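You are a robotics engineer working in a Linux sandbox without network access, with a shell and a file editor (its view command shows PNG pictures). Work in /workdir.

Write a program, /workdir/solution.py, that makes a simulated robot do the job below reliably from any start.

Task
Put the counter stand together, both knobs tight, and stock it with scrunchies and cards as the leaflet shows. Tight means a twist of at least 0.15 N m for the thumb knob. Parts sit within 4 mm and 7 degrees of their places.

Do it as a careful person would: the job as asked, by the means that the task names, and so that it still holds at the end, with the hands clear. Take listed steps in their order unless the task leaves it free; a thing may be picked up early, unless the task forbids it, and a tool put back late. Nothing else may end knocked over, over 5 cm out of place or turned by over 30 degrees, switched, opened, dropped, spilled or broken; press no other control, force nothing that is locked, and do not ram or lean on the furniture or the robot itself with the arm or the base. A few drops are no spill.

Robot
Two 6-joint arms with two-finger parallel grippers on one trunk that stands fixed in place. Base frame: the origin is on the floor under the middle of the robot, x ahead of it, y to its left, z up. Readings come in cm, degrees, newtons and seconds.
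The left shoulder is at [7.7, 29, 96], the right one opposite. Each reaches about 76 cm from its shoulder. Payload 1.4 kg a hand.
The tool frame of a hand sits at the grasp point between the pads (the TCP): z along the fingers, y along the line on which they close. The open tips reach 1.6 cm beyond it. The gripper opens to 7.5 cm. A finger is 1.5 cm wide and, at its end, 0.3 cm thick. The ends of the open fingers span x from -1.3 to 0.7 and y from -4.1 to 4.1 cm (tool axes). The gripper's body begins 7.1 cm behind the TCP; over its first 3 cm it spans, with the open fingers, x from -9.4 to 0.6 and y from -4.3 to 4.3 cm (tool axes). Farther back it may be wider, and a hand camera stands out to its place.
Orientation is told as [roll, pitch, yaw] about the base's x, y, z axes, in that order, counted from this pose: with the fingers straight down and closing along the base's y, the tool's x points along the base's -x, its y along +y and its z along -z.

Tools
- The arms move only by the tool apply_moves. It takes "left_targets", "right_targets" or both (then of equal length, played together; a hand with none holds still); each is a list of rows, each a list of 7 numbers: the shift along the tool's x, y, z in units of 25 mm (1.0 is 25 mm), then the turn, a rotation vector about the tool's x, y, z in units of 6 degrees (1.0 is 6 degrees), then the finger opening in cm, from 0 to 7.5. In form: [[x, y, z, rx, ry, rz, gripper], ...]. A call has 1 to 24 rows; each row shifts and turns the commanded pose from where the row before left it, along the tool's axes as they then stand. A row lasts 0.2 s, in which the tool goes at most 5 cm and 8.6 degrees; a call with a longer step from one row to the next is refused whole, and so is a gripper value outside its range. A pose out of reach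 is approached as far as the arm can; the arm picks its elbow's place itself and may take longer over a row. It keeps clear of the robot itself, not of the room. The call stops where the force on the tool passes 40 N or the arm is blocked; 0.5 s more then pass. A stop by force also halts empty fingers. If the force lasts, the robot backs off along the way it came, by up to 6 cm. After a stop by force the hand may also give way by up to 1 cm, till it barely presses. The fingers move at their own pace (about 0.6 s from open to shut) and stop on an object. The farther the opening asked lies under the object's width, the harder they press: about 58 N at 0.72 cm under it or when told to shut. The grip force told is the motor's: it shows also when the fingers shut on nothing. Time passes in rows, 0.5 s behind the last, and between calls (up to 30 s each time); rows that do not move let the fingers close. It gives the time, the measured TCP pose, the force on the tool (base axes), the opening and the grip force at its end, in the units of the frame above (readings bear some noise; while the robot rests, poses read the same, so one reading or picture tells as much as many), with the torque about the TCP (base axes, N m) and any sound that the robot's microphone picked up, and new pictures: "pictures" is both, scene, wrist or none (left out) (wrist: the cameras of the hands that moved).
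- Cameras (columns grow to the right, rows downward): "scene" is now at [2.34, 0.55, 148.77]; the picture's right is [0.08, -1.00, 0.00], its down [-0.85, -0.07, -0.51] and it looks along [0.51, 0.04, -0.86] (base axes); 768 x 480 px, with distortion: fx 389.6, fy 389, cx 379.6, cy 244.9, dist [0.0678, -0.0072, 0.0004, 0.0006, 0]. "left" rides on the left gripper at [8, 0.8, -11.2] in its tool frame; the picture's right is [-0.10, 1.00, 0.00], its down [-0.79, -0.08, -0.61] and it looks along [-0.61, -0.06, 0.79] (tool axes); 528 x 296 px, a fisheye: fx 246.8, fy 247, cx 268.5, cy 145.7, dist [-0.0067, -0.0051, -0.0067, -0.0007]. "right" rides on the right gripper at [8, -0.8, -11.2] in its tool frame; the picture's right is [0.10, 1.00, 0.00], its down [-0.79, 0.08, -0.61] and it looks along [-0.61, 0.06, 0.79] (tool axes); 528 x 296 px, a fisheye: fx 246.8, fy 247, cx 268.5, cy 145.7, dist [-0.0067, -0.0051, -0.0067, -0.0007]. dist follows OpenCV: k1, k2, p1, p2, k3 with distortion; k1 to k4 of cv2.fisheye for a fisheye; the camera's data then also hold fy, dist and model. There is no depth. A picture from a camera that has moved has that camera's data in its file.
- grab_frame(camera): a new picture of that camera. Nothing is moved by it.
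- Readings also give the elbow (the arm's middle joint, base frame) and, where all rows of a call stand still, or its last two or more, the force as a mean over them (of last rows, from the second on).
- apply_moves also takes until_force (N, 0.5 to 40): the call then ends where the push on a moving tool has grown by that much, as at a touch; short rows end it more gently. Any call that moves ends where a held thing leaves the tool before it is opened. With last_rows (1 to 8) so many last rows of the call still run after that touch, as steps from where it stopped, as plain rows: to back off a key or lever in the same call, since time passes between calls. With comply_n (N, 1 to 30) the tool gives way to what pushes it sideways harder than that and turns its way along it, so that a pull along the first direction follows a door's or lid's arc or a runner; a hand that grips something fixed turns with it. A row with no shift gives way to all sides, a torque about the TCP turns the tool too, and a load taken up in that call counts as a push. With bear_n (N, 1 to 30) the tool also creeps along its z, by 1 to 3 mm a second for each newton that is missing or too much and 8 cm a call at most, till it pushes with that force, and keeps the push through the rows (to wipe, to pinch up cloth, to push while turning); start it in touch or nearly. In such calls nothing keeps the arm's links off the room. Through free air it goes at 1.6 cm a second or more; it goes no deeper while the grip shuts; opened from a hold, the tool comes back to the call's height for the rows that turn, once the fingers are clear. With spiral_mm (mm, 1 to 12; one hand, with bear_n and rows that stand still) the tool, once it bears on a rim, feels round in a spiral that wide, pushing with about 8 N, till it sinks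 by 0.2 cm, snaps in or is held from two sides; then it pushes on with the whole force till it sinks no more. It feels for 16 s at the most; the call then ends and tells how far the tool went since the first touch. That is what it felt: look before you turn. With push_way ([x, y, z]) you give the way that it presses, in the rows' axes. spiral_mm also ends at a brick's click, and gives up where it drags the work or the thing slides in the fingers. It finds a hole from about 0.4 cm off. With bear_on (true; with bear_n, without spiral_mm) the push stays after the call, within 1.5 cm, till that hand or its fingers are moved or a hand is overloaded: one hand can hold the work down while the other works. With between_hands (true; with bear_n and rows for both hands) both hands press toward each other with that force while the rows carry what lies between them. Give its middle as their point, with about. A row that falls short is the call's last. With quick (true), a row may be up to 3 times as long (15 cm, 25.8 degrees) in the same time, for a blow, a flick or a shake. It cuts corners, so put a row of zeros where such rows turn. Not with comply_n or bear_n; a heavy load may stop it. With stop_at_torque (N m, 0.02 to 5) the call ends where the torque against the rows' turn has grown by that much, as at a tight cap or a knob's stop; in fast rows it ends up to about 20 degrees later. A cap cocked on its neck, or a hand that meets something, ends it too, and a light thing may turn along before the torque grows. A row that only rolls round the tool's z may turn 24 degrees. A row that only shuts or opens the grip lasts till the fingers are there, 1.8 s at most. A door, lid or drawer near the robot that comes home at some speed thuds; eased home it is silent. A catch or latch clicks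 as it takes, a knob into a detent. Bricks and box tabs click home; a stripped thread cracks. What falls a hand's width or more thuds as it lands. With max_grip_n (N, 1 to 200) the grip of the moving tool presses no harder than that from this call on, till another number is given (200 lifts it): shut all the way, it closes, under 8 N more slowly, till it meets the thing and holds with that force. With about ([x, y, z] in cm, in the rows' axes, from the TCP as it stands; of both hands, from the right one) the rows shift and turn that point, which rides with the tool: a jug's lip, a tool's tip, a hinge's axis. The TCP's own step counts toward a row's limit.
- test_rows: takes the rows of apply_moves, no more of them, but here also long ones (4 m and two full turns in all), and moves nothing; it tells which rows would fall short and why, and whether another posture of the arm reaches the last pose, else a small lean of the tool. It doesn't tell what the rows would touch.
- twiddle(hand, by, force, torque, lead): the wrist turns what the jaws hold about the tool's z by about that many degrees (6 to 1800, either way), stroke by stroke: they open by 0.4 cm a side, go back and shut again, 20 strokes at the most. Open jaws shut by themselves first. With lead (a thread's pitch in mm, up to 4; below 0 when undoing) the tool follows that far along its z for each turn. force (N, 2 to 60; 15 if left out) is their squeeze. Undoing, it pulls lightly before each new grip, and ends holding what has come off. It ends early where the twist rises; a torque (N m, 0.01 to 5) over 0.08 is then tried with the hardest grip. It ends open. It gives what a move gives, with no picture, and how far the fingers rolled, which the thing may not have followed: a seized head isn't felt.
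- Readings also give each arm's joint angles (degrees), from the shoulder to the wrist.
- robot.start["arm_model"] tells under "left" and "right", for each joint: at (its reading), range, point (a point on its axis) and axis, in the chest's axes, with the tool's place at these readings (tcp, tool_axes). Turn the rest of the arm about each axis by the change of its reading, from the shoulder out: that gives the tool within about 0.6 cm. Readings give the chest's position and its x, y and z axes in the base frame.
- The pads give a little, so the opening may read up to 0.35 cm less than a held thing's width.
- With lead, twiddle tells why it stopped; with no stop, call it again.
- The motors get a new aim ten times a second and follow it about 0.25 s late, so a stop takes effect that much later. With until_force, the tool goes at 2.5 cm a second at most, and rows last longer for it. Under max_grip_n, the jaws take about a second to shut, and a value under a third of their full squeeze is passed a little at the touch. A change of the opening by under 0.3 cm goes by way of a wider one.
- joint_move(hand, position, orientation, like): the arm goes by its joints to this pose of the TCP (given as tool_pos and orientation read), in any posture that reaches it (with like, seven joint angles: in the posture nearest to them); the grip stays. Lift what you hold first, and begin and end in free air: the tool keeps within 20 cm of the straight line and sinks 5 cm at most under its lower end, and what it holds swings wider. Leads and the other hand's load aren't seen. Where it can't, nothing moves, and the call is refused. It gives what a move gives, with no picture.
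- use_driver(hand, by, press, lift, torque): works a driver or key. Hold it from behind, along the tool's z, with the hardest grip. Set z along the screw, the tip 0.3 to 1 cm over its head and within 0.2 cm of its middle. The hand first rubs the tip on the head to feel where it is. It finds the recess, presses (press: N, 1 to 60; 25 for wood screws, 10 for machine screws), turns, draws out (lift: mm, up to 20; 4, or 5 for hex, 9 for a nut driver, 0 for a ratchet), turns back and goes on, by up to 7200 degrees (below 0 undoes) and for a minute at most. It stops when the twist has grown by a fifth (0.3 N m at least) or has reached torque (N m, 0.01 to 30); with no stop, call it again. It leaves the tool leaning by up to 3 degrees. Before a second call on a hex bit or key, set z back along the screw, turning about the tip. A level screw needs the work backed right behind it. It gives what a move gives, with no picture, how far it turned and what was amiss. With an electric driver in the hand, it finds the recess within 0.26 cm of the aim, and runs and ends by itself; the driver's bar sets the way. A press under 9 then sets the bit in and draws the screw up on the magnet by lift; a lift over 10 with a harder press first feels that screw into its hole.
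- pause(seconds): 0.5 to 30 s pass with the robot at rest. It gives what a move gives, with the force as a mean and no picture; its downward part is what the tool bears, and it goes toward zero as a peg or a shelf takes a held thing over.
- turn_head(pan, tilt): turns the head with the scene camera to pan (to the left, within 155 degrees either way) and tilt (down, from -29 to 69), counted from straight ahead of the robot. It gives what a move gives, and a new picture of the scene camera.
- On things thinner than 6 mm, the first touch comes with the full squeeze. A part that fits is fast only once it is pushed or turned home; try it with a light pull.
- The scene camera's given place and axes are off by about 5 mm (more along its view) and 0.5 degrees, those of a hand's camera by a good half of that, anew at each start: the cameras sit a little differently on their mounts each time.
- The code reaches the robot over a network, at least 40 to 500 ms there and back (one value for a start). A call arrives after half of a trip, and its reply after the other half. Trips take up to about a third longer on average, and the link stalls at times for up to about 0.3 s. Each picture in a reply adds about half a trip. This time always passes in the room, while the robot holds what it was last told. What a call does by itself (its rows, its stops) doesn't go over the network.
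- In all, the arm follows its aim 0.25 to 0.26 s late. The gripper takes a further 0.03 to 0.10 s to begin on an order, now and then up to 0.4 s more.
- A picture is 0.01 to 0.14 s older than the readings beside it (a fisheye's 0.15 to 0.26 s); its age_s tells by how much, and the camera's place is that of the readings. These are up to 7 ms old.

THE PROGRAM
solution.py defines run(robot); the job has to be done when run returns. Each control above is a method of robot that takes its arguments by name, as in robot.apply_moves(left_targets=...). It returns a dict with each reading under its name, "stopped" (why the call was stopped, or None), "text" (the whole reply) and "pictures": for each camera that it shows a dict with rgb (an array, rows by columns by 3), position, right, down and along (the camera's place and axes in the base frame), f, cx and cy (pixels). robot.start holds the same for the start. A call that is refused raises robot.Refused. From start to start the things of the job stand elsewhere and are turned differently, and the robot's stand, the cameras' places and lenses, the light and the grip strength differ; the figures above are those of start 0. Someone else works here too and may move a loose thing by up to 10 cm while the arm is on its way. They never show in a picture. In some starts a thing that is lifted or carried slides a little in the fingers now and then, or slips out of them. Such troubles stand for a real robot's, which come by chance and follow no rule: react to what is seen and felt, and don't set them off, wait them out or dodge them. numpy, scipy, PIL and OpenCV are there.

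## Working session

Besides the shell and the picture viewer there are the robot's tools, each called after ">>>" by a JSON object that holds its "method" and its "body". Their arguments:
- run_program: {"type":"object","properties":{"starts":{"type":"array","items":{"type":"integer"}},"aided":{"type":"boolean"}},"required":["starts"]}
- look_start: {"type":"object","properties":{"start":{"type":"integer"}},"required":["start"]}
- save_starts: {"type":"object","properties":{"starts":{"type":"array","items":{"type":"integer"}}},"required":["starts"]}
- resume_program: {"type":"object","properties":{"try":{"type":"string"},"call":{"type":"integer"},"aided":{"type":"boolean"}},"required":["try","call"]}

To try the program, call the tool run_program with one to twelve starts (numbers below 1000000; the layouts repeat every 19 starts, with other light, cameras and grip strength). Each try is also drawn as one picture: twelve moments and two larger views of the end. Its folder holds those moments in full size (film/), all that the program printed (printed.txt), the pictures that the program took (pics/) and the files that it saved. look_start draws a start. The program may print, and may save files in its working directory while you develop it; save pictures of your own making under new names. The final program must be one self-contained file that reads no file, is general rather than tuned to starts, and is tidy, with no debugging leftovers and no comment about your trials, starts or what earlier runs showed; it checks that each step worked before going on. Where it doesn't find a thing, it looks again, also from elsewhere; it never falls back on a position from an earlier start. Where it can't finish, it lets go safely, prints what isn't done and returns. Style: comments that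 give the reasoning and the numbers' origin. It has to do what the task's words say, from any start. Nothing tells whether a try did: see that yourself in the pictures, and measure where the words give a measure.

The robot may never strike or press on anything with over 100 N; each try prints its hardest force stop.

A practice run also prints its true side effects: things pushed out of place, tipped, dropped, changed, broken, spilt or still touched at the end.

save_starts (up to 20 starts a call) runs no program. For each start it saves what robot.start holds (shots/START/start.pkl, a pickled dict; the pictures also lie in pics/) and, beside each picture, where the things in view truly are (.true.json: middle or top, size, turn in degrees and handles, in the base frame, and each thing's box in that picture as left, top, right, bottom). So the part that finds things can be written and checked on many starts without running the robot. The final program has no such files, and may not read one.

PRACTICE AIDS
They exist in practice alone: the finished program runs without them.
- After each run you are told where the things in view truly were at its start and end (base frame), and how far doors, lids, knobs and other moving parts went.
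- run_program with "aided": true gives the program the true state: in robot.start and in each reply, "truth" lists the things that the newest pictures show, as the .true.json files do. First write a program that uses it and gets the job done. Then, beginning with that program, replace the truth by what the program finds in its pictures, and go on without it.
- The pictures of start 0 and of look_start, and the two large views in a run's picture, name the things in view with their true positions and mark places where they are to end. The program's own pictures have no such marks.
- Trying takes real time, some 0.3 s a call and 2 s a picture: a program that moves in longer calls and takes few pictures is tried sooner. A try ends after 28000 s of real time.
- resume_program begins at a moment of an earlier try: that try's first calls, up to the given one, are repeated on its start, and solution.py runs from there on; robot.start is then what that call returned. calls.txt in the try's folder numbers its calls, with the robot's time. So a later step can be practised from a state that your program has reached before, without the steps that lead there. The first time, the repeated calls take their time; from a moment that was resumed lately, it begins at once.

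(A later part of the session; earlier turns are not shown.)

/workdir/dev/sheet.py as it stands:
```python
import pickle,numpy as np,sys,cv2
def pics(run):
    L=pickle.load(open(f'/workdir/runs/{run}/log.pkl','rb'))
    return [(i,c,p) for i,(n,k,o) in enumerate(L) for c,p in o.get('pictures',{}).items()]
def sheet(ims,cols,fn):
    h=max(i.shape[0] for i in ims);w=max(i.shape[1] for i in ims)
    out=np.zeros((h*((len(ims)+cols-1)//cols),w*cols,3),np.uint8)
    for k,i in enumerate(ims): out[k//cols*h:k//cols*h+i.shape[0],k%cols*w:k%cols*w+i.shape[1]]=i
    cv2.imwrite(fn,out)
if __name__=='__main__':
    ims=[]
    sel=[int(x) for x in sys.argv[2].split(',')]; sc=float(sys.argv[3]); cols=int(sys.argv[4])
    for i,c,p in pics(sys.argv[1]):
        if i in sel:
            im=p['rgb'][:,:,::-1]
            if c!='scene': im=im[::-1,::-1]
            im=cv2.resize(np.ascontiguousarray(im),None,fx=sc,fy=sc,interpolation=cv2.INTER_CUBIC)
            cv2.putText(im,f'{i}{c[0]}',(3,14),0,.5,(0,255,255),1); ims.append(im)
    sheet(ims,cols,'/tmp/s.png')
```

```bash
cd /workdir/dev; cat p60_rig.py p70_hands.py
```

```text
# ---------------------------------------------------------------- looking round

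class Rig:
    """The robot, the things, and what is known of them."""

    def __init__(self, robot):
        self.robot, self.belief, self.arms = robot, Filter(), []
        self.left, self.right = self.arms = [Arm(self, side) for side in ("left", "right")]
        self.head = Node(self.belief, None, np.eye(4), spread(0, 0))
        kit = [("plinth", "wood"), ("rack", "wood"), ("header", "pink")] + [("card", colour) for colour in HOOKS]
        kit += [("rail", "white")] + [("upright", "white")] * 2
        kit += [("scrunchie", colour) for stack in STACKS.values() for colour in stack]
        kit += [("knob", "pink")] * 2 + [("post", "wood")] * 2
        self.things = [Thing(self.belief, *entry) for entry in kit]
        self.plinth, self.rack = self.things[:2]
        self.table, self.room = None, DECK

    def call(self, name, **arguments):
        reply = getattr(self.robot, name)(**arguments)
        for arm in self.arms:
            arm.note(reply)
        return reply

    def move(self, rows, **options):
        """Plays rows for one arm or both. Returns the last reply."""
        for first in range(0, max(map(len, rows.values())), 24):
            reply = self.call("apply_moves", **{arm.side + "_targets": rows[arm][first:first + 24] for arm in rows},
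                              **options)
            if reply["stopped"] or "out of reach" in reply["text"]:
                for arm in rows:
                    arm.lose_aim()
                break
        for arm in rows:
            if arm.load and arm.width < 0.5 * arm.hold.width - 0.2:
                raise self.lose(arm.load, "slipped out")
        return reply

    def picture(self, camera):
        return View(self.call("grab_frame", camera=camera)["pictures"][camera])

    def all(self, kind, state=None):
        return [thing for thing in self.things if thing.kind == kind and state in (None, thing.state)]

    def lose(self, thing, why):
        """Marks a thing as lost. Returns the trouble to raise."""
        thing.state = "lost"
        thing.attach(None, thing.at, spread(0, 0))
        for arm in self.arms:
            arm.load = None if arm.load is thing else arm.load
        return Trouble(f"the {thing} {why}")

    def other(self, arm):
        return self.right if arm is self.left else self.left

    def solids(self, but=()):
        """Everything in the room except the arms."""
        return sum((thing.shape.bulk(thing.at) for thing in self.things if thing.state != "lost" and thing not in but),
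                   self.room)

    def obstacles(self, arm, but=()):
        return self.solids([arm.load, *but]) + self.other(arm).body()

    def cover(self, thing):
        return self.solids([thing]) + self.left.body() + self.right.body()

    def view(self, arm=None):
        """A new picture from a hand's camera, or from the head's."""
        view = self.picture(arm.side if arm else "scene")
        if arm:  # the camera's told place is a newer reading of the tool
            arm.read(view.at @ inv(arm.bracket), arm.linkage.read, 0.01)
        view.camera = arm.camera if arm else self.head
        view.at = view.camera.at
        return view

    def observe(self, view, thing):
        """Fits a thing where it should be or, failing that, where a push or a slip would put it."""
        cover = self.cover(thing)
        fit = self.belief.observe(view, thing, thing.shape, cover, thing.rough)
        if fit.due > 5 and not fit.good:
            fit = self.belief.observe(view, thing, thing.shape, cover, thing.rough, thing.jolt(0.7, 6))
        return fit

    def register(self, view, but=()):
        """Pins the camera down on the large things in the picture."""
        for thing in self.things:
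            if thing.kind in ("plinth", "rack", "rail", "upright") and thing.state in ("loose", "home") and thing not in but:
                self.observe(view, thing)

    def turn_head(self, pan, tilt):
        view = View(self.call("turn_head", pan=pan, tilt=tilt)["pictures"]["scene"])
        self.head.attach(None, view.at, spread((0.5, 0.5, 0.7), 0.5))
        view.camera = self.head
        return view

    def park(self, arm):
        """Out to the side, where the arm hides nothing on the table."""
        target = shift(27, 46 * arm.sign, 102) @ tool_axes(-20 * arm.sign, 24)
        if norm(arm.at[:3, 3] - target[:3, 3]) > 3:
            arm.travel(target)

    def locate(self, view, thing):
        """Searches a whole picture for a lost thing."""
        cover = self.cover(thing)
        if thing.kind in ("card", "header") and self.rack.state != "lost":
            for slot in CARD_SLOTS if thing.kind == "card" else [HEADER_SLOT]:
                top = [(0, y, 2 * thing.middle[2] - down) for y in (-1.6, -1, 1, 1.6) for down in (0.5, 1.5, 2.5)]
                if sample(view.colour(thing.colour), view.project(put(self.rack.at @ slot, top))[None]).mean() > 0.3:
                    thing.attach(self.rack, slot, spread((0.1, 0.1, 0.03), (0.3, 2, 0.5)))
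                    thing.state = "loose"
                    self.observe(view, thing)
                    return
        fit = Plan(view, cover, self.table).find(thing)
        if fit:
            thing.attach(None, fit.at, thing.sliding(fit.at, 1.0, 2))
            if self.observe(view, thing).good:
                thing.state = "loose"

    def survey(self, view):
        """Checks in a picture from the head that each loose thing is still there; seeks the others."""
        if self.table is None:
            self.table, wall = find_table(view)
            self.room = DECK + wall + find_leaflet(view, self.table)
        for thing in self.things:
            if thing.state == "loose":
                fit = self.observe(view, thing)
                if fit.due > 5 and not fit.good:
                    thing.state = "lost"
        for thing in self.things:
            if thing.state == "lost":
                self.locate(view, thing)

    def calibrate(self, arm):
        """Looks at the fingers and the plinth from postures that differ in every joint."""
        for yaw, tilt, roll, aside, opening in ((0, 15, 0, 8, 7.5), (-20, 40, -45, 6, 4), (-80, 10, 0, 2, 7.5),
                                                (-50, 35, 40, 6, 7.5)):
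            for nearer in range(0, 30, 4):
                target = (pose(self.plinth.centre + (-8 - nearer, aside * arm.sign, 0))
                          @ tool_axes(yaw * arm.sign, tilt, roll * arm.sign) @ shift(9, 0, -18))
                joints = arm.joints_for(target[None])
                if arm.leeway(joints)[0] > 5 and arm.clearance(joints, self.obstacles(arm), WIDE)[0] > 3:
                    arm.travel(target, opening)
                    view = self.view(arm)
                    self.belief.observe(view, arm.tool, arm.fingers(), Shape())
                    # At first the camera may be 40 px off; only all things together cannot be mistaken.
                    everything = sum((thing.shape.placed(inv(self.plinth.at) @ thing.at)
                                      for thing in self.things if thing.state == "loose"), Shape())
                    self.belief.observe(view, self.plinth, everything, arm.body(), 0.15)
                    self.register(view)
                    break

    def watch(self, worker, points):
        """Has the other hand look at some points, from near by and across the worker's own view."""
        arm, middle = self.other(worker), np.mean(points, 0)
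        sight = unit((-0.4, 0, 0.92))  # in tool axes: just past the fingertips
        tools = np.array([pose(middle) @ tool_axes(yaw, tilt) @ pose(-arm.camera.local[:3, 3] - away * sight)
                          for yaw in range(-120, 121, 15) for tilt in (0, 15, 30, 42, 54)
                          for away in (20, 24, 29, 35, 43)] + [arm.at])
        joints = arm.joints_for(tools)
        eyes = (tools @ arm.camera.local)[:, :3, 3]
        across = norm(np.cross(unit(eyes - middle), unit(worker.camera.at[:3, 3] - middle)))
        cost = norm(eyes - middle) / (across + 0.3)
        cost[-1] *= 0.75  # staying put is preferred
        obstacles = self.obstacles(arm)
        for i in np.argsort(cost):
            rays = unit(put(inv(tools[i] @ arm.camera.local), points))
            if arm.leeway(joints[i]) < 3 or rays[:, 2].min() < 0.75 or abs(rays[:, 1] + 0.25).max() > 0.22:
                continue
            if (arm.clearance(joints[i:i + 1], obstacles, WIDE)[0] > 2.5
                    and arm.apart(joints[i:i + 1])[0] > 7
                    and obstacles.entry(eyes[i], np.array(points)).min() > 0.93):
                if i < len(tools) - 1:
                    arm.travel(tools[i], WIDE)
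                return [arm]
        return []
# ---------------------------------------------------------------- taking and putting

class Grip:
    """A way to hold a thing: the tool's pose in the thing's axes, and how much it is disliked."""

    def __init__(self, at, width, opening, cost=0.0, force=200):
        self.at, self.width, self.opening, self.cost, self.force = at, width, opening, cost, force


def pads(point, yaw, tilt, depth, roll=0.0):
    """The tool with the pads' middle line through a point, the tips `depth` cm beyond it."""
    return pose(point) @ tool_axes(yaw, tilt, roll) @ shift(0.15 + 0.25 * min(depth, 1.5), 0, depth - 1.55)


GRIPS = {
    "post": [Grip(pads((0, 0, 7.3), 0, tilt, 1.3), 1.6, 4.0, abs(tilt - 10) / 60) for tilt in range(-30, 76, 15)]
    + [Grip(pads((0, 0, 7.3), 0, tilt, 0.5), 1.6, 3.6, 1.5) for tilt in (60, 70, 80, 90)],
    "upright": [Grip(pads((0, 0, height), 0, tilt, 0.5), 1.55, 3.6, abs(tilt - 80) / 20 + abs(height - 10) / 3)
                for tilt in (52, 60, 67, 75, 82, 90, 100, 110) for height in (7, 8.5, 10, 11.5, 13)],
    "scrunchie": [Grip(pads((0, 0, 0.7), 0, tilt, 0.25), 5.3, WIDE, abs(tilt - 20) / 40, 15)
                  for tilt in (-15, 0, 10, 20, 28, 35, 40)],
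    "knob": [Grip(pads((0, 0, 1.4), 0, tilt, 1.0 - tilt / 60), 2.4, 4.4, tilt / 4, 30) for tilt in (0, 15, 30, 40)],
    "rail": [Grip(pads((0, y, 1.3), yaw, tilt, 0.85), 2.4, 4.2, abs(y) / 4 + abs(tilt) / 40)
             for y in (-5.2, 0, 5.2) for yaw in (-90, 90) for tilt in (-15, 0, 15, 30)],
}
for choices in GRIPS.values():  # between close neighbours the fingers open less
    choices += [Grip(grip.at, grip.width, grip.width + 0.8, grip.cost + 4, grip.force) for grip in choices]
SPINS = {"post": 24, "upright": 4, "scrunchie": 24, "knob": 24}


class Hands(Rig):
    def spins(self, thing):
        """The turns about its own axis that leave a thing as it was."""
        count = SPINS.get(thing.kind, 1)
        return np.array([turn(EZ, 360 * i / count) for i in range(count)])

    def costs(self, arm, thing, at, grips, back=3 * EZ):
        """How awkward each grip (rows) is at each spin (columns) of a thing's pose; inf if impossible."""
        tools = np.array([at @ self.spins(thing) @ grip.at for grip in grips])
        joints = arm.joints_for(np.array([tools, pose(back) @ tools]))
        leeway = arm.leeway(joints).min(0)
        gap, brushing = np.zeros(leeway.shape), np.zeros(leeway.shape, bool)
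        small = [other for other in self.things if other.state == "loose" and other.kind in ("upright", "scrunchie", "knob")]
        obstacles, firm = (self.solids([thing, *but]).near(at[None, :3, 3], 45) for but in ((), small))
        for opening in {grip.opening for grip in grips}:
            able = (leeway > 2) & np.array([[grip.opening == opening] for grip in grips])
            if able.any():
                gap[able] = arm.clearance(joints[0][able], obstacles, opening)
                able &= (gap > -0.4) & (gap < 0.1)
            if able.any():  # if need be, a finger may brush a small loose thing
                brushing[able] = arm.clearance(joints[0][able], firm, opening) > 0.1
        awkward = 6 / np.maximum(leeway, 1) + 0.25 / np.maximum(gap, 0.01) + 0.3 * abs(joints[0, ..., 4:]).sum(-1)
        return np.where((gap > 0.1) | brushing, awkward + [[grip.cost / 2] for grip in grips], np.inf)

    def ways(self, thing, at, back=3 * EZ):
        """The least cost of holding a thing at a pose, for each arm (rows) and grip (columns)."""
        return np.array([self.costs(arm, thing, at, GRIPS[thing.kind], back).min(1) for arm in self.arms])

    def best_spin(self, arm, at, back=3 * EZ):
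        """The cost and the spin at which an arm best brings its load, as it holds it, to a pose."""
        grip = Grip(inv(arm.load.local), arm.hold.width, min(arm.hold.width + 1.2, WIDE))
        costs = self.costs(arm, arm.load, at, [grip], back)[0]
        return costs.min(), self.spins(arm.load)[costs.argmin()]

    def look(self, arms, *things):
        """Pictures from some hands (None is the head). Tells whether the last thing was seen."""
        seen = False
        for arm in arms:
            view = self.view(arm)
            self.register(view, things)
            seen |= [self.observe(view, thing) for thing in things][-1].good
        return seen

    def close_in(self, arm, thing, at, opening, back=EZ):
        """Brings the open fingers round a thing, to the pose `at` in its axes."""
        arm.travel(pose(4 * back) @ thing.at @ at, opening)
        for _ in range(3):
            before = thing.centre
            if not self.look([arm], thing) and thing.state == "loose":
                raise self.lose(thing, "is not where it was")
            if norm((pose(2 * back) @ thing.at @ at - arm.at)[:3, 3]) < 0.4 and norm(thing.centre - before) < 0.3:
                break
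            arm.line(pose(3 * back) @ thing.at @ at)
            arm.home_in(pose(2 * back) @ thing.at @ at, back, within=0.15)
        arm.line(thing.at @ at, 0.6)

    def pick(self, thing, onward):
        """Picks a thing up, in the way that is best together with the costs of its onward way."""
        costs = self.ways(thing, thing.at, 4 * EZ) + onward
        arm, grip = np.unravel_index(costs.argmin(), costs.shape)
        arm, grip = self.arms[arm], GRIPS[thing.kind][grip]
        spin = self.spins(thing)[self.costs(arm, thing, thing.at, [grip], 4 * EZ).argmin()]
        self.close_in(arm, thing, spin @ grip.at, grip.opening)
        # The pads centre and square the thing; what is off in their own plane stays off.
        off = twist_to(thing.at @ spin @ grip.at, arm.at) * (1, 0, 1, 0, 1, 0)
        arm.grip(0, max_grip_n=grip.force)
        if abs(arm.width - grip.width) > 0.4 + 3 * thing.rough:
            arm.grip(grip.opening)
            arm.line(shift(z=4) @ arm.at)
            raise self.lose(thing, "was missed by the fingers")
        thing.local, thing.state, arm.load, arm.hold = inv(moved(grip.at, off)), "held", thing, grip
        thing.attach(arm.tool, thing.local, thing.jolt(0.1, 1.5) + spread(0.03, 0.5))
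        arm.line(shift(z=3) @ arm.at)
        return arm

    def release(self, arm, base=None, back=3 * EZ):
        """Lets go of the load, on a part of the stand or on the table, and draws the hand back."""
        thing, arm.load = arm.load, None
        thing.state = "home" if base else "loose"
        thing.attach(base, inv(base.at) @ thing.at if base else thing.at, spread(0.15, 1.5))
        arm.grip(min(arm.width + 1.2, WIDE))
        arm.line(pose(back) @ arm.at)

    def spots(self, thing, keep_out):
        """Poses on the table where a thing has room all round, those nearest to both arms first."""
        grid = np.array(list(itertools.product(range(24, 70, 2), range(-60, 61, 2), [TABLE + 0.5])))
        obstacles, found = self.solids([thing]) + keep_out, []
        for lying in thing.rests[:1]:
            lying = shift(*-put(lying, thing.middle)[:2]) @ lying
            for yaw in [0] if thing.round else range(-180, 180, 30):
                outline = put(turn(EZ, yaw) @ lying, thing.skin) * (1, 1, 0)
                points = (grid[:, None] + outline).reshape(-1, 3)
                room = np.minimum(obstacles.gap(points), 1.5 - self.table.gap(points)).reshape(len(grid), -1).min(1)
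                rank = norm(grid[:, :2] - (40, 0)) - 5 * np.minimum(room, 5) + abs(yaw) / 10
                for _ in range(40 if thing.round else 5):
                    best = np.where(room > 2.5, rank, np.inf).argmin()
                    if room[best] > 2.5:
                        found.append((rank[best], shift(*grid[best, :2], TABLE) @ turn(EZ, yaw) @ lying))
                        room[norm(grid - grid[best]) < 6] = 0
        return [at for _, at in sorted(found, key=lambda pair: pair[0])]

    def put_down(self, arm, spots):
        """Sets the load down at the first of some spots that the arm reaches."""
        thing = arm.load
        for at in spots:
            cost, spin = self.best_spin(arm, shift(z=0.3) @ at)
            if cost < np.inf:
                arm.travel(shift(z=3) @ at @ spin @ inv(thing.local))
                thing.loosen(thing.jolt(0.2, 3))
                self.look([arm], thing)
                arm.line(at @ spin @ inv(thing.local), 0.5)
                self.release(arm)
                at = shift(*(thing.centre - put(at, thing.middle))[:2]) @ at
                thing.attach(None, at, thing.sliding(at, 0.3, 2))
                return
        raise Trouble(f"no room to put the {thing} down")

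    def set_aside(self, thing, onward=0.0, keep_out=Shape()):
        """Moves a thing to a free spot from which it can go on its way."""
        here, spots, options = self.ways(thing, thing.at, 4 * EZ), self.spots(thing, keep_out), []
        for i, at in enumerate(spots):
            there = self.ways(thing, at, 4 * EZ)
            if (here + there).min() < np.inf:
                options.append(((here + there).min() + min((there + onward).min(), 50) + 0.3 * len(options), i, there))
            if sum(option[0] < 50 for option in options) > 5:
                break
        if not options:
            raise Trouble(f"the {thing} cannot be moved")
        _, i, there = min(options)
        self.put_down(self.pick(thing, there), spots[i:] + spots)

    def rake(self, ring):
        """Draws a scrunchie that is too far to grip nearer, with the shut fingertips in its hole."""
        arm = min(self.arms, key=lambda arm: norm(ring.centre - arm.linkage.base[:3, 3]))
        out, obstacles = unit((ring.centre - arm.linkage.base[:3, 3]) * (1, 1, 0)), self.solids([ring])
        strokes = [put(turn(EZ, aside), -8 * out) for aside in (0, 20, -20, 40, -40)]
        stroke = max(strokes, key=lambda way: min(obstacles.gap(ring.centre + np.outer((0.5, 1), way)).min(), 5))
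        for short, tilt, roll in itertools.product((0.2, 0.6, 1, 1.5, 2), (40, 46, 52, 58), (90, -90)):
            tool = pose(ring.centre - short * out - 0.4 * EZ) @ tool_axes(heading(out), tilt, roll) @ shift(0.15, 0, -1.55)
            joints = arm.joints_for(np.array([tool, shift(z=4) @ tool, pose(stroke) @ tool]))
            if arm.leeway(joints).min() > 1 and arm.clearance(joints, obstacles, 0).min() > -0.1:
                self.close_in(arm, ring, inv(ring.at) @ tool, 0.3)
                arm.line(pose(stroke) @ arm.at, 0.5)
                arm.line(shift(z=4) @ arm.at)
                ring.attach(None, pose(0.9 * stroke) @ ring.at, ring.jolt(1.5, 1))
                if not self.look([arm], ring):
                    raise self.lose(ring, "did not come along")
                return
        raise Trouble(f"the {ring} is out of reach")

    def fetch(self, things, goal, back):
        """Brings one of some things to `back` short of a goal. Returns the arm and the spin there."""
        for arm in self.arms:
            if arm.load and (arm.load not in things or self.best_spin(arm, goal, back)[0] == np.inf):
                self.put_down(arm, self.spots(arm.load, Shape()))
        for _ in range(4):
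            for arm in self.arms:
                if arm.load:
                    spin = self.best_spin(arm, goal, back)[1]
                    arm.travel(pose(back) @ goal @ spin @ inv(arm.load.local))
                    return arm, spin
            onward = self.ways(things[0], goal, back)
            costs = [(self.ways(thing, thing.at, 4 * EZ) + onward).min() for thing in things]
            if min(costs) < np.inf:
                self.pick(things[np.argmin(costs)], onward)
                continue
            cost, thing = min(((self.ways(thing, thing.at, 4 * EZ).min(), thing) for thing in things), key=lambda pair: pair[0])
            if cost == np.inf and thing.kind == "scrunchie":
                self.rake(thing)
            elif onward.min() < np.inf:
                self.set_aside(thing, onward)
        raise Trouble(f"no way to bring the {things[0]} to its place")
```

```bash
cd /workdir/dev; cat p80_job.py
```

```text
# ---------------------------------------------------------------- the job

KNOB_REACH = 44.0  # cm from an arm's base, fingers straight down at the height of the knobs
WORK_SPOT = (39, 2)


class Place:
    """Where a part belongs: a pose on another part."""

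    def __init__(self, name, kind, colour, base, local):
        self.name, self.kind, self.colour, self.base, self.local = name, kind, colour, base, local
        self.thing = None

    @property
    def at(self):
        return self.base.at @ self.local

    @property
    def filled(self):
        return self.thing is not None and self.thing.state == "home"


class Job(Hands):
    def __init__(self, robot):
        super().__init__(robot)
        self.rail, = self.all("rail")
        sides, floor = {1: "left", -1: "right"}, PLINTH_TOP - SOCKET_DEPTH

        def pair(kind, colours, base, socket, height):
            return [Place(f"{sides[side]} {colour} {kind}", kind, colour, base, shift(socket[0], side * socket[1], height))
                    for side, colour in zip(sides, colours)]

        # in the order of the leaflet
        self.places = pair("post", ["wood"] * 2, self.plinth, ROUND_SOCKET, floor)
        self.places += pair("upright", ["white"] * 2, self.plinth, SQUARE_SOCKET, floor)
        for layer, colours in enumerate(zip(STACKS[1], STACKS[-1])):
            self.places += pair("scrunchie", colours, self.plinth, ROUND_SOCKET, PLINTH_TOP + 1.4 * layer)
        self.places.append(Place("rail", "rail", "white", self.plinth, shift(SQUARE_SOCKET[0], 0, floor + UPRIGHT_LENGTH)))
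        self.places += pair("knob", ["pink"] * 2, self.rail, (0, SQUARE_SOCKET[1]), RAIL_TOP)
        self.places.append(Place("header", "header", "pink", self.rail, shift(z=SLOT_FLOOR)))
        self.places += [Place(f"{colour} card", "card", colour, self.rail, shift(-4, HOOKS[colour], HOOK_HEIGHT - CARD_HOLE))
                        for colour in ("orange", "green", "red", "blue")]

    def begin(self):
        for arm in self.arms:
            self.park(arm)
        self.survey(self.turn_head(0, 55))
        for arm in self.arms:
            self.calibrate(arm)
            self.park(arm)
        self.survey(self.view())

    def bring(self, place, back):
        """Fetches a part for a place. Returns the arm, the part, and its seat in the base's axes."""
        things = [thing for thing in self.all(place.kind) if thing.colour == place.colour and thing.state in ("loose", "held")]
        if not things:
            raise Trouble(f"no part found for the {place.name}")
        arm, spin = self.fetch(things, place.at, back)
        place.thing = arm.load
        return arm, arm.load, place.local @ spin

    def plug(self, place):
        """Puts a post or an upright into its socket, which has only tenths of a millimetre to spare.

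        The peg comes down leaning, so that its low edge dips into the socket from some
        millimetres off. It slides till that edge meets the wall, and is stood up from there.
        """
        arm, peg, seat = self.bring(place, (SOCKET_DEPTH + 1.5) * EZ)
        mouth, radius = seat @ shift(z=SOCKET_DEPTH), 0.8 if peg.round else 1.13
        lean = 16 if peg.round else 14

        def leaning(way, lean, inset, up, sway=0.0):
            return (self.plinth.at @ mouth @ turn(EZ, way) @ shift(radius - inset, 0, up) @ turn(EY, lean)
                    @ turn(EX, sway) @ shift(-radius) @ turn(EZ, -way) @ inv(peg.local))

        def ease(way):
            joints = arm.joints_for(np.array([leaning(way, lean, inset, up) for inset in (0, 0.5) for up in (-0.5, 2)]))
            leeway = arm.leeway(joints).min()
            return leeway if leeway < 0 else min(leeway / 10, arm.clearance(joints, self.solids([peg]), 2).min())

        def depth():
            return -(inv(self.plinth.at @ mouth) @ peg.at)[2, 3]

        way = max(range(45, 405, 30 if peg.round else 90), key=ease)
        along, across, _ = (self.plinth.at @ mouth @ turn(EZ, way))[:3, :3].T
        arm.line(leaning(way, lean, 0.5, 1.2))
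        eyes = [arm] + self.watch(arm, put(self.plinth.at @ mouth, [(0, 0, 0.3), (0, 0, 2)]))
        for _ in range(4):
            peg.loosen(peg.jolt(0.2, 3))
            self.look(eyes, self.plinth, peg)
            arm.line(leaning(way, lean, 0.5, 0.8))
            self.look(eyes, self.plinth, peg)
            foot = peg.local[:3, 3]
            arm.home_in(leaning(way, lean, 0.5, 0.3), about=foot, within=0.12)
            arm.line(leaning(way, lean, 0.5, -0.5), 0.2)
            arm.press([leaning(way, lean, 0.5 * (1 - i / 7), -0.25) for i in range(8)],
                      [min(i / 2, 2) * along + shake * across - 3.5 * EZ
                       for i, shake in enumerate((0, 0, 1, -1, 1, -1, 0.5, 0))], foot)
            arm.press([leaning(way, lean - (lean + 2) * i / 11, 0, -0.3, 1.5 * np.sin(i * np.pi / 2)) for i in range(12)],
                      1.5 * along - 4.5 * EZ, foot)
            dbg('stood', depth())
            for force in (5, 6, 7):
                arm.press([leaning(60 * i, 2 * (i < 11), 0, -depth() - 0.5) for i in range(12)], -force * EZ, foot)
                dbg('wiggled', depth())
                if depth() > SOCKET_DEPTH - 0.2:
                    break
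            arm.press([arm.at] * 3, 0 * EZ)
            self.plinth.loosen(self.plinth.jolt(0.2, 0.5))
            peg.loosen(peg.jolt(0.2, 2))
            self.look(eyes, self.plinth, peg)
            dbg('seen', depth(), rel(peg, self.plinth.at @ seat))
            if depth() > SOCKET_DEPTH - 0.5:
                hook('plugged', self, arm, peg, eyes, seat)
                self.release(arm, self.plinth, -3 * arm.at[:3, 2] + EZ)
                peg.attach(self.plinth, seat, spread(0.03, 0.5))  # let go, it stands straight on its flat foot
                return
            arm.line(shift(z=depth() + 1.2) @ arm.at, 0.6)
        raise Trouble(f"the {place.name} does not go in")

    def handles(self, arm, peg, track, tilt, swing):
        """Tool poses that hold a peg while the plinth follows a track. A post may turn in the fingers."""
        pegs = track @ peg.local
        if not peg.round:
            return pegs @ pads((0, 0, 9), swing, tilt, 0.8)
        points = (pegs @ shift(z=5))[:, :3, 3]
        return np.array([pads(point, heading(point - arm.linkage.base[:3, 3]) + swing, tilt, 0.8) for point in points])

    def knob_reach(self, at):
        """How far the harder knob is from its arm's base, with the plinth at a pose."""
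        return max(norm((put(at, (SQUARE_SOCKET[0], arm.sign * SQUARE_SOCKET[1], 0)) - arm.linkage.base[:3, 3])[:2])
                   for arm in self.arms)

    def find_track(self):
        """Poses that lead the plinth to the work spot, past the rack and over few loose things."""
        loose = [thing for thing in self.things[2:] if thing.state == "loose" and not thing.parent]
        firm = self.solids(loose + [thing for thing in self.things if self.plinth in (thing, thing.parent)])
        skins = [put(thing.at, thing.skin) * (1, 1, 0) + (0, 0, TABLE + 1) for thing in loose]
        start = np.r_[self.plinth.at[:2, 3], heading(self.plinth.at[:, 0])]
        rim = self.plinth.skin[self.plinth.skin[:, 2] < 1] + EZ
        least = min(firm.gap(put(self.plinth.at, rim)).min() - 0.2, 2)
        legs = {}

        def leg(a, b):
            if (a, b) not in legs:
                count = int(max(norm(np.subtract(a, b)[:2]) / 0.8, abs(a[2] - b[2]) / 2.5)) + 1
                track = np.array([shift(x, y, TABLE) @ turn(EZ, yaw) for x, y, yaw in np.linspace(a, b, count + 1)[1:]])
                swept = sum((self.plinth.shape.bulk(at) for at in track[::-3]), Shape())
                clear = firm.gap(np.concatenate([put(at, rim) for at in track[::-2]])).min() > least
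                legs[a, b] = track, swept, {thing for thing, skin in zip(loose, skins) if clear and swept.gap(skin).min() < 2}, clear
            return legs[a, b]

        options = []
        reversed_ = abs(start[2]) > 45
        for goal in itertools.product((36, 38, 40), range(-4, 9, 2)):
            if self.knob_reach(shift(*goal)) > KNOB_REACH - 1.5:
                continue
            pivots = itertools.product((43, 46), range(-9, 16, 3)) if reversed_ else [goal, (start[0], goal[1]), (goal[0], start[1])]
            for pivot, yaw in itertools.product(pivots, (-360, 0, 360)):
                if abs(yaw - start[2]) < 200:
                    stops = [tuple(start), (*pivot, start[2]), (*pivot, yaw), (*goal, yaw)]
                    tracks, swept, hit, clear = zip(*map(leg, stops, stops[1:]))
                    if all(clear):
                        track, hit = np.concatenate(tracks), set().union(*hit)
                        cost = norm(np.subtract(goal, WORK_SPOT)) + 4 * len(hit) + 0.1 * len(track)
                        options.append((cost, track, sum(swept, Shape()), [thing for thing in loose if thing in hit]))
        if not options:
            raise Trouble("no room to draw the plinth near")
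        return min(options, key=lambda option: option[0])[1:]

    def holds(self, arm, pegs, track):
        """The best ways for an arm to hold one of some pegs: (poses that it lasts, ease, joints, how)."""
        stand = [thing for thing in self.things if self.plinth in (thing, thing.parent)]
        room, options = self.solids(stand), []
        for peg in pegs:
            rest = sum((thing.shape.bulk(inv(self.plinth.at) @ thing.at) for thing in stand if thing is not peg), Shape())
            styles = (range(-10, 61, 10), range(-60, 61, 20)) if peg.round else (range(40, 71, 10), range(0, 360, 90))
            for tilt, swing in itertools.product(*styles):
                tools = self.handles(arm, peg, track, tilt, swing)
                joints = arm.joints_for(np.array([tools, tools @ shift(z=-4)]))
                fine = (arm.leeway(joints).min(0) > 2).cumprod().astype(bool)
                if fine.any():
                    points, radii = arm.balls(joints[0, fine], 3.6)
                    gaps = rest.gap(np.concatenate([put(inv(at), some) for at, some in zip(track, points)]))
                    gaps = (gaps.reshape(-1, len(radii)) - radii).min(1)
                    fine[fine] = np.minimum(gaps, arm.clearance(joints[0, fine], room, 3.6)) > 1
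                ease = -abs(tilt - 25) - (abs(swing) if peg.round else 100)
                options.append((fine.cumprod().sum(), ease, joints[0], (arm, peg, tilt, swing)))
        return sorted(options, key=lambda option: option[:2])[-20:]

    def haul(self, track):
        """Slides the plinth along a track, a hand on a peg at either end, as far as one hold allows."""
        ends = [[place.thing for place in self.places[side:4:2]] for side in (0, 1)]
        options = []
        for order in (ends, ends[::-1]):
            for a, b in itertools.product(*(self.holds(arm, pegs, track) for arm, pegs in zip(self.arms, order))):
                count = min(a[0], b[0])
                count = count and (self.left.apart(a[2][:count], b[2][:count]) > 5).cumprod().sum()
                options.append((count, a[1] + b[1], (a[3], b[3])))
        count, _, grips = max(options, key=lambda option: option[0] + option[1] / 20 + 10 * (option[0] == len(track)))
        dbg('haul', count, len(track), [(h[1].kind, h[2:]) for h in grips])
        if count < min(len(track), 3):
            raise Trouble("the hands cannot take the plinth by its pegs")
        for arm, peg, *style in grips:
            tool = self.handles(arm, peg, self.plinth.at[None], *style)[0]
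            self.close_in(arm, peg, inv(peg.at) @ tool, 3.6, -tool[:3, 2])
        for arm in self.arms:
            arm.grip(0, max_grip_n=8)  # lightly, so that the pegs can turn between the pads
        self.move({arm: arm.steps(arm.leading(arm.reach(self.handles(arm, peg, track[:count], *style))))
                   for arm, peg, *style in grips})
        lag = sum(norm((self.handles(arm, peg, track[:count], *style) - arm.at)[:, :3, 3]) for arm, peg, *style in grips)
        at = track[lag.argmin()]
        dbg('hauled', lag.argmin(), lag.min(), at[:2, 3], heading(at[:, 0]))
        self.plinth.attach(None, at, self.plinth.sliding(at, 0.7, 2))
        for arm in self.arms:
            arm.press([arm.at] * 2, 0 * EZ)
            arm.grip(3.6)
        for arm in self.arms:
            arm.line(arm.at @ shift(z=-4))
        if not self.look(self.arms, self.plinth):
            raise self.lose(self.plinth, "did not follow the hands")
        dbg('seen', self.plinth.at[:2, 3], heading(self.plinth.at[:, 0]), tr('plinth'), tr('post'))

    def draw_near(self):
        """The knobs are turned from straight above, which the arms can do only close to the robot."""
        for _ in range(15):
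            if self.knob_reach(self.plinth.at) < KNOB_REACH and abs(heading(self.plinth.at[:, 0])) < 6:
                return
            track, swept, in_the_way = self.find_track()
            if in_the_way:
                self.set_aside(in_the_way[0], keep_out=swept)
            else:
                self.haul(track)
        raise Trouble("the plinth does not come near")

    def thread(self, place):
        """Lowers a scrunchie over its post, down onto the stack."""
        post = min(self.all("post"), key=lambda post: norm(post.centre - place.at[:3, 3]))
        above = post.local[2, 3] + POST_LENGTH - place.local[2, 3]
        arm, ring, seat = self.bring(place, (above + 2) * EZ)
        ring.loosen(ring.jolt(0.2, 3))
        self.look([arm], post, ring)
        arm.home_in(shift(z=above + 0.6) @ self.plinth.at @ seat @ inv(ring.local), within=0.15)
        self.look([arm], post, ring)
        dbg('ring', rel(ring, self.plinth.at @ seat), arm.width)
        arm.line(shift(z=0.2) @ self.plinth.at @ seat @ inv(ring.local), 0.5)
        dbg('down', rel(ring, self.plinth.at @ seat), arm.width)
        self.release(arm, self.plinth, 4 * EZ)
        ring.attach(self.plinth, seat, ring.sliding(seat, 0.2, 1, 0.1, 2))
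        self.plinth.loosen(self.plinth.jolt(0.1, 0.3))
        if not self.look([arm], ring):
            raise self.lose(ring, "is not on its post")
        dbg('left', rel(ring, self.plinth.at @ seat))

    def lay(self, place):
        """Lays the rail over both studs. It circles on their tips until it drops."""
        arm, rail, seat = self.bring(place, (STUD + 1.5) * EZ)
        uprights = self.all("upright")

        def over(up, x=0.0, y=0.0, yaw=0.0):
            return self.plinth.at @ seat @ shift(x, y, up) @ turn(EZ, yaw) @ inv(rail.local)

        def heights():
            return put(inv(self.plinth.at @ seat) @ rail.at, [(0, side * SQUARE_SOCKET[1], 0) for side in (1, -1)])[:, 2]

        far = max(uprights, key=lambda upright: (inv(arm.at) @ upright.at)[0, 3])
        eyes = [arm] + self.watch(arm, put(far.at, [(0, 0, UPRIGHT_LENGTH + 0.5), (0, 0, STUD_TIP + 3.5)]))
        for _ in range(4):
            rail.loosen(rail.jolt(0.2, 3))
            for up in (0.9, 0.4):
                self.look(eyes, rail)
                arm.home_in(over(STUD + up), about=rail.local[:3, 3])
            self.look(eyes, rail)
            dbg('rail', rel(rail, self.plinth.at @ seat), tr('rail'), tr('upright'))
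            checkpoint(self, 'over')
            middle = rail.local[:3, 3]
            arm.line(over(STUD - 0.2), 0.15)
            dbg('touch', heights())
            for radius in (0.1, 0.2, 0.3, 0.4, 0.5, 0.35):
                up = min(heights().mean() - 0.2, STUD)
                arm.press([over(up, radius * np.cos(i * np.pi / 4), radius * np.sin(i * np.pi / 4), 2.5 * radius * np.sin(i * np.pi / 6))
                           for i in range(24)], -3 * EZ, middle, led=True)
                dbg('circled', radius, heights(), rel(rail, self.plinth.at @ seat))
                if heights().max() < STUD - 0.8:
                    break
            for _ in range(3):
                up = heights().mean()
                arm.press([over(max(up - 0.08 * i, 0)) @ turn(EZ, 0) for i in range(12)], -5 * EZ, middle)
                dbg('pushed', heights())
                if heights().max() < 0.2 or heights().mean() > up - 0.2:
                    break
            arm.press([arm.at] * 3, 0 * EZ)
            self.plinth.loosen(self.plinth.jolt(0.2, 0.5))
            rail.loosen(rail.jolt(0.2, 3))
            self.look(eyes, rail)
            dbg('seen', heights(), rel(rail, self.plinth.at @ seat), tr('rail'))
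            if heights().max() < 0.5:
                self.release(arm, self.plinth)
                return
            arm.line(shift(z=STUD + 1.2 - heights().min()) @ arm.at, 0.4)
        raise Trouble("the rail does not go over the studs")

    def recover(self):
        """Clears the view and finds every part again, looking from elsewhere for those that are lost."""
        for arm in self.arms:
            if not arm.load and arm.opening == 0:
                arm.grip(min(arm.width + 1.2, WIDE))
            self.park(arm)
        self.survey(self.view())
        for arm, x, y in itertools.product(self.arms, (40, 52), (12, 35)):
            if all(thing.state != "lost" for thing in self.things):
                return
            if not arm.load:
                arm.travel(shift(x - 10, y * arm.sign, 104) @ tool_axes((y - 35) * arm.sign, x - 10), WIDE)
                self.survey(self.view(arm))

    def work(self):
        steps = {"post": self.plug, "upright": self.plug, "scrunchie": self.thread, "rail": self.lay}
        setbacks = {place: 0 for place in self.places}
        upset = False
        while True:
            place = next((place for place in self.places if not place.filled), None)
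            if place is None or place.kind not in steps or setbacks[place] > 3:
                return
            try:
                if upset:
                    upset = False
                    self.recover()
                    continue
                checkpoint(self, place.name)
                if place.kind in ("scrunchie", "rail"):
                    self.draw_near()
                steps[place.kind](place)
            except (Trouble, self.robot.Refused) as trouble:
                dbg('TROUBLE', trouble)
                setbacks[place] += 1
                upset = True


def run(robot):
    job = Job(robot)
    job.begin()
    job.work()
    checkpoint(job, 'end')
```

```bash
cd /workdir/dev; cat sim.py s1.py ed.py
```

```text
"""planning-only simulation: perfect arms, things are where believed"""
exec(open('/workdir/dev/lab.py').read())
import os,traceback
V=os.environ.get('V')
def dbg(*a):
    if V: print('   ',*a)
tr=hook=lambda *a:0; rel=lambda *a:0; checkpoint=lambda *a:0
class Good: good=True; due=50; match=1
class Sim(Job):
    calls=0
    def call(s,name,**k):
        s.calls+=1
        for a in s.arms:
            if a.side+'_targets' in k:
                a.linkage.read=a.goal.copy(); a.reading=a.linkage.frames(a.goal)[-1]
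                a.width=a.opening if a.opening>0 else (a.hold.width if a.load else getattr(a,'want',0))
        return {'stopped':None,'text':''}
    def close_in(s,arm,thing,at,opening,*a):
        g=min(GRIPS[thing.kind],key=lambda g:abs(g.opening-opening)); arm.want=g.width; s.picks.append(thing.kind[:2]+arm.side[0].upper()); return Job.close_in(s,arm,thing,at,opening,*a)
    def view(s,arm=None): return None
    def observe(s,*a,**k): return Good
    def survey(s,*a,**k): pass
def world(st):
    W=pickle.load(open('/workdir/dev/layouts.pkl','rb'))[st]; f=Fake(); f.start=pickle.load(open(f'/workdir/shots/{st}/start.pkl','rb')); r=Sim(f); r.picks=[]
    r.table,r.room=Shape(solids=W['table']),Shape(solids=W['room'])
    for t,at in zip(r.things,W['things']):
        p=r.rack if t.kind in('card','header') else None
        t.attach(p,inv(p.at)@at if p else at,spread(.1,1)); t.state='loose'
    for a in r.arms: r.park(a)
    return r
def save_layouts(runs):
    fn='/workdir/dev/layouts.pkl'; W=pickle.load(open(fn,'rb')) if os.path.exists(fn) else {}
    for run in runs:
        r,v=surveyed(run); lost=[str(t) for t in r.things if t.state=='lost']
        if lost: print(run,lost)
        else: W[int(run.split('start')[1])%19]=dict(table=r.table.solids,room=r.room.solids,things=[t.at for t in r.things])
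    pickle.dump(W,open(fn,'wb'))
def each(f):
    from multiprocessing import Pool
    sts=[int(a) for a in sys.argv[1:]] or sorted(pickle.load(open('/workdir/dev/layouts.pkl','rb')))
    with Pool(2) as p:
        for st,o in zip(sts,p.imap(f,sts)): print(st,o)
from sim import *
def f(st):
    r=world(st); t=time.time(); out=[]
    try:
        for p in r.places[:4]: r.plug(p)
        r.draw_near(); r.picks=[]
        for p in r.places[4:10]: r.thread(p)
    except Trouble as e: out.append(f'{e}')
    return round(time.time()-t),' '.join(r.picks),r.plinth.at[:2,3].round().tolist(),out
if __name__=='__main__': each(f)
import glob
def sub(old,new,count=1):
    hits=[f for f in sorted(glob.glob('/workdir/dev/p[0-9][0-9]_*.py')) if old in open(f).read()]
    assert len(hits)==1 and (count==0 or open(hits[0]).read().count(old)==count),(hits,old[:80])
    s=open(hits[0]).read(); open(hits[0],'w').write(s.replace(old,new))
def func(name,new,cls=None):
    """replaces a def or class (by name) with new text"""
    import ast
    hits=[]
    for f in sorted(glob.glob('/workdir/dev/p[0-9][0-9]_*.py')):
        t=ast.parse(open(f).read())
        for top in t.body:
            for n in [top]+(top.body if isinstance(top,ast.ClassDef) else []):
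                if getattr(n,'name',None)==name and (cls is None or getattr(top,'name',None)==cls): hits.append((f,min([n.lineno]+[d.lineno for d in n.decorator_list]),n.end_lineno))
    assert len(hits)==1,(name,hits)
    f,a,b=hits[0]; L=open(f).read().split('\n')
    L[a-1:b+(new=='')]=new.strip('\n').split('\n') if new else []; open(f,'w').write('\n'.join(L))
```

```bash
cd /workdir/dev; cat lab.py fr.py; ls ../runs | tail -30; ls ../runs/016_start2 ../runs/016_start2/film; tail -20 ../runs/016_start2/debug.txt
```

```text
import sys,pickle,glob,json,time
sys.path.insert(0,'/workdir/dev')
from sheet import sheet
for f in sorted(glob.glob('/workdir/dev/p[0-9][0-9]_*.py')): exec(compile(open(f).read(),f,'exec'))
np.set_printoptions(precision=2,suppress=True,linewidth=200)
def draw(view,items,sc=1.0,label='',crop=None):
    im=cv2.resize(view.rgb[:,:,::-1].astype(np.uint8),None,fx=sc,fy=sc,interpolation=cv2.INTER_CUBIC)
    for shape,at,col in items:
        o=Outline(view,shape,at,Shape())
        for p in o.pixels:
            x,y=np.rint((p+.5)*sc-.5).astype(int); im[y:y+1+(sc>2),x:x+1+(sc>2)]=col
    if crop is not None:
        (x,y),w,h=crop; im=cv2.getRectSubPix(im,(int(w*sc),int(h*sc)),(float(x*sc),float(y*sc)))
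    if view.fisheye: im=im[::-1,::-1]
    im=np.ascontiguousarray(im); cv2.putText(im,label,(3,14),0,.5,(0,255,255),1)
    return im
def true_pose(t):
    n=t['name'];c=np.array(t['centre'])
    if 'upright' in n: return pose(c)@turn(EZ,t['yaw']+180)@turn(EY,90)@shift(z=-8.6)
    return shift(c[0],c[1],t['foot_top_z'][0])@turn(EZ,t['yaw']+90)
def rect(v,T,xs,ys,ppc,label=''):
    """picture of the plane z=0 of frame T; x to the right, y up; grid ticks each cm"""
    X,Y=np.meshgrid(np.arange(xs[0],xs[1],1/ppc),np.arange(ys[1],ys[0],-1/ppc))
    im=cv2.remap(v.rgb,v.project(put(T,np.dstack([X,Y,0*X]))).astype(np.float32),None,cv2.INTER_CUBIC).clip(0,255).astype(np.uint8)[:,:,::-1].copy()
    for x in range(int(np.ceil(xs[0])),int(xs[1])+1):
        for y in range(int(np.ceil(ys[0])),int(ys[1])+1):
            cv2.circle(im,(int(round((x-xs[0])*ppc)),int(round((ys[1]-y)*ppc))),2 if x%5==0 and y%5==0 else 1,(0,0,255) if x==0 or y==0 else (255,0,0),-1)
    cv2.putText(im,label,(3,14),0,.5,(0,255,255),1)
    return im
def load(run):
    return pickle.load(open(glob.glob(f'/workdir/runs/{run}')[0]+'/log.pkl','rb'))
def reading(o,h):
    return pose(o[h+'_tool_pos'],Rotation.from_euler('xyz',o[h+'_orientation'],degrees=True).as_matrix())@tool_axes(0)
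def track(L,h):
    """yields n, commanded poses of the call, reading"""
    aim=None
    for n,name,k,o in L:
        if not isinstance(o,dict): continue
        if name=='joint_move' and k['hand']==h:
            aim=pose(k['position'],Rotation.from_euler('xyz',k['orientation'],degrees=True).as_matrix())@tool_axes(0); yield n,[aim],reading(o,h),o
        elif name=='apply_moves' and h+'_targets' in k and aim is not None:
            A=[]
            for r in k[h+'_targets']:
                aim=moved(aim,np.r_[np.array(r[:3])*2.5,np.array(r[3:6])*6*DEG]); A.append(aim)
            yield n,A,reading(o,h),o
class Fake:
    Refused=Exception
def ck(run,n,robot=None):
    class U(pickle.Unpickler):
        def persistent_load(s,i): return robot if i=='robot' else globals()[i]
    return U(open(glob.glob(f'/workdir/runs/{run}')[0]+f'/ck{n}.pkl','rb')).load()
def pic(run,n,cam=None):
    d=glob.glob(f'/workdir/runs/{run}')[0]; L=load(run)[0]
    o=[e[3] for e in L if e[0]==n and isinstance(e[3],dict)][0]; cam=cam or list(o['pictures'])[0]
    nums=sorted({int(f.split('/')[-1].split('_')[0]) for f in glob.glob(d+'/pics/*.png')})
    ent=[e[0] for e in L if isinstance(e[3],dict) and e[3].get('pictures')]
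    fn=dict(zip(ent[::-1],nums[::-1]))[n]
    return {**o['pictures'][cam],'rgb':cv2.imread(f'{d}/pics/{fn:03d}_{cam}.png')[:,:,::-1]}
def explain(view,shape,at,cover,sc=4,w=140,h=70,label=''):
    o=Outline(view,shape,at,cover); e=o.edges(2.5); off,tr=e[:2]
    im=cv2.resize(view.rgb[:,:,::-1].astype(np.uint8),None,fx=sc,fy=sc,interpolation=cv2.INTER_CUBIC)
    for i,(p,n,a,t) in enumerate(zip(o.pixels,o.normals,off,tr)):
        P=lambda p: tuple(np.rint((p+.5)*sc-.5).astype(int))
        if t>.15: cv2.line(im,P(p),P(p+a*n),(0,255,255),1)
        cv2.circle(im,P(p),1,(255,0,0) if t>.15 and abs(a)<1.3 else (0,200,0) if len(e)>2 and e[2][i]>.5 else (0,0,255),-1)
    c=(o.pixels.min(0)+o.pixels.max(0))/2
    im=cv2.getRectSubPix(im,(int(w*sc),int(h*sc)),(float(c[0]*sc),float(c[1]*sc)))
    im=np.ascontiguousarray(im[::-1,::-1] if view.fisheye else im); cv2.putText(im,label,(3,14),0,.5,(0,255,255),1)
    return im
def pics(run):
    d=glob.glob(f'/workdir/runs/{run}')[0]; L=load(run)[0]
    nums=sorted({int(f.split('/')[-1].split('_')[0]) for f in glob.glob(d+'/pics/*.png')})
    ent=[e[0] for e in L if isinstance(e[3],dict) and e[3].get('pictures')]
    fn=dict(zip(ent[::-1],nums[::-1]))
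    for n,name,k,o in L:
        if isinstance(o,dict):
            if o.get('pictures'): o={**o,'pictures':{c:{**p,'rgb':cv2.imread(f'{d}/pics/{fn[n]:03d}_{c}.png')[:,:,::-1]} for c,p in o['pictures'].items()}}
            yield n,name,k,o
def surveyed(run):
    it=pics(run); f=Fake(); f.start=next(it)[3]; r=Job(f)
    for n,name,k,o in it:
        for a in r.arms: a.note(o)
        if name=='turn_head': break
    f.turn_head=lambda **k:o
    v=r.turn_head(0,0); r.survey(v); return r,v
#!/usr/bin/env python3
"""fr.py [-s scale] [-c cols] [-n name] [-w cropw] run:n,n-m ... ; prints the fits of things matching -p"""
from show import *
import argparse
P=argparse.ArgumentParser(); P.add_argument('-s',type=float,default=1); P.add_argument('-c',type=int,default=3); P.add_argument('-n'); P.add_argument('-p'); P.add_argument('-w',type=int,default=160); P.add_argument('x',nargs='+'); A=P.parse_args()
ims=[]
for x in A.x:
    run,sel=x.split(':'); run=run.replace('.','_start'); S=set()
    for s in sel.split(','):
        s=[int(v) for v in s.split('-')]; S|=set(range(s[0],s[-1]+1))
    for im in frames(run,S,A.s,A.n,A.w): cv2.putText(im,run.split('start')[1],(3,30),0,.45,(0,255,255),1); ims.append(im)
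    if A.p: print(run,' '.join(f"{b['n']}{b['cam'][0]}:{b['name'].split()[-1][:2]} m{b['match']:.2f} d{b['due']:.0f} s{b['surprise']:.0f}|" for b in pickle.load(open(f'/workdir/runs/{run}/log.pkl','rb'))[1] if b['n'] in S and any(p in b['name'] for p in A.p.split(',')) and b['due']>0))
sheet(ims,A.c,'/tmp/s.png'); print(len(ims))
006_start12
006_start3
006_start6
006_start9
007_start3
007_start6
008_start3
009_start3
010_start3
011_start3
012_start3
013_start0
013_start12
013_start14
013_start15
013_start16
013_start17
013_start7
014_start11
014_start13
014_start18
014_start2
014_start4
014_start5
014_start8
015_start10
015_start15
015_start2
015_start8
016_start2
../runs/016_start2:
calls.txt
ck315.pkl
ck376.pkl
ck433.pkl
ck493.pkl
ck549.pkl
debug.txt
film
film.png
log.pkl
pics
printed.txt
solution.py

../runs/016_start2/film:
00_0s.png
01_42s.png
02_79s.png
03_116s.png
04_168s.png
05_243s.png
06_306s.png
07_426s.png
08_589s.png
09_703s.png
10_797s.png
11_894s.png
[315 0s] CHECKPOINT rail
[374 629s] TROUBLE no way to bring the white rail to its place
[376 633s] CHECKPOINT rail
[431 713s] TROUBLE no way to bring the white rail to its place
[433 718s] CHECKPOINT rail
[491 805s] TROUBLE no way to bring the white rail to its place
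[493 809s] CHECKPOINT rail
[549 894s] TROUBLE no way to bring the white rail to its place
[549 894s] CHECKPOINT end
[549 894s] cpu 61.75
```

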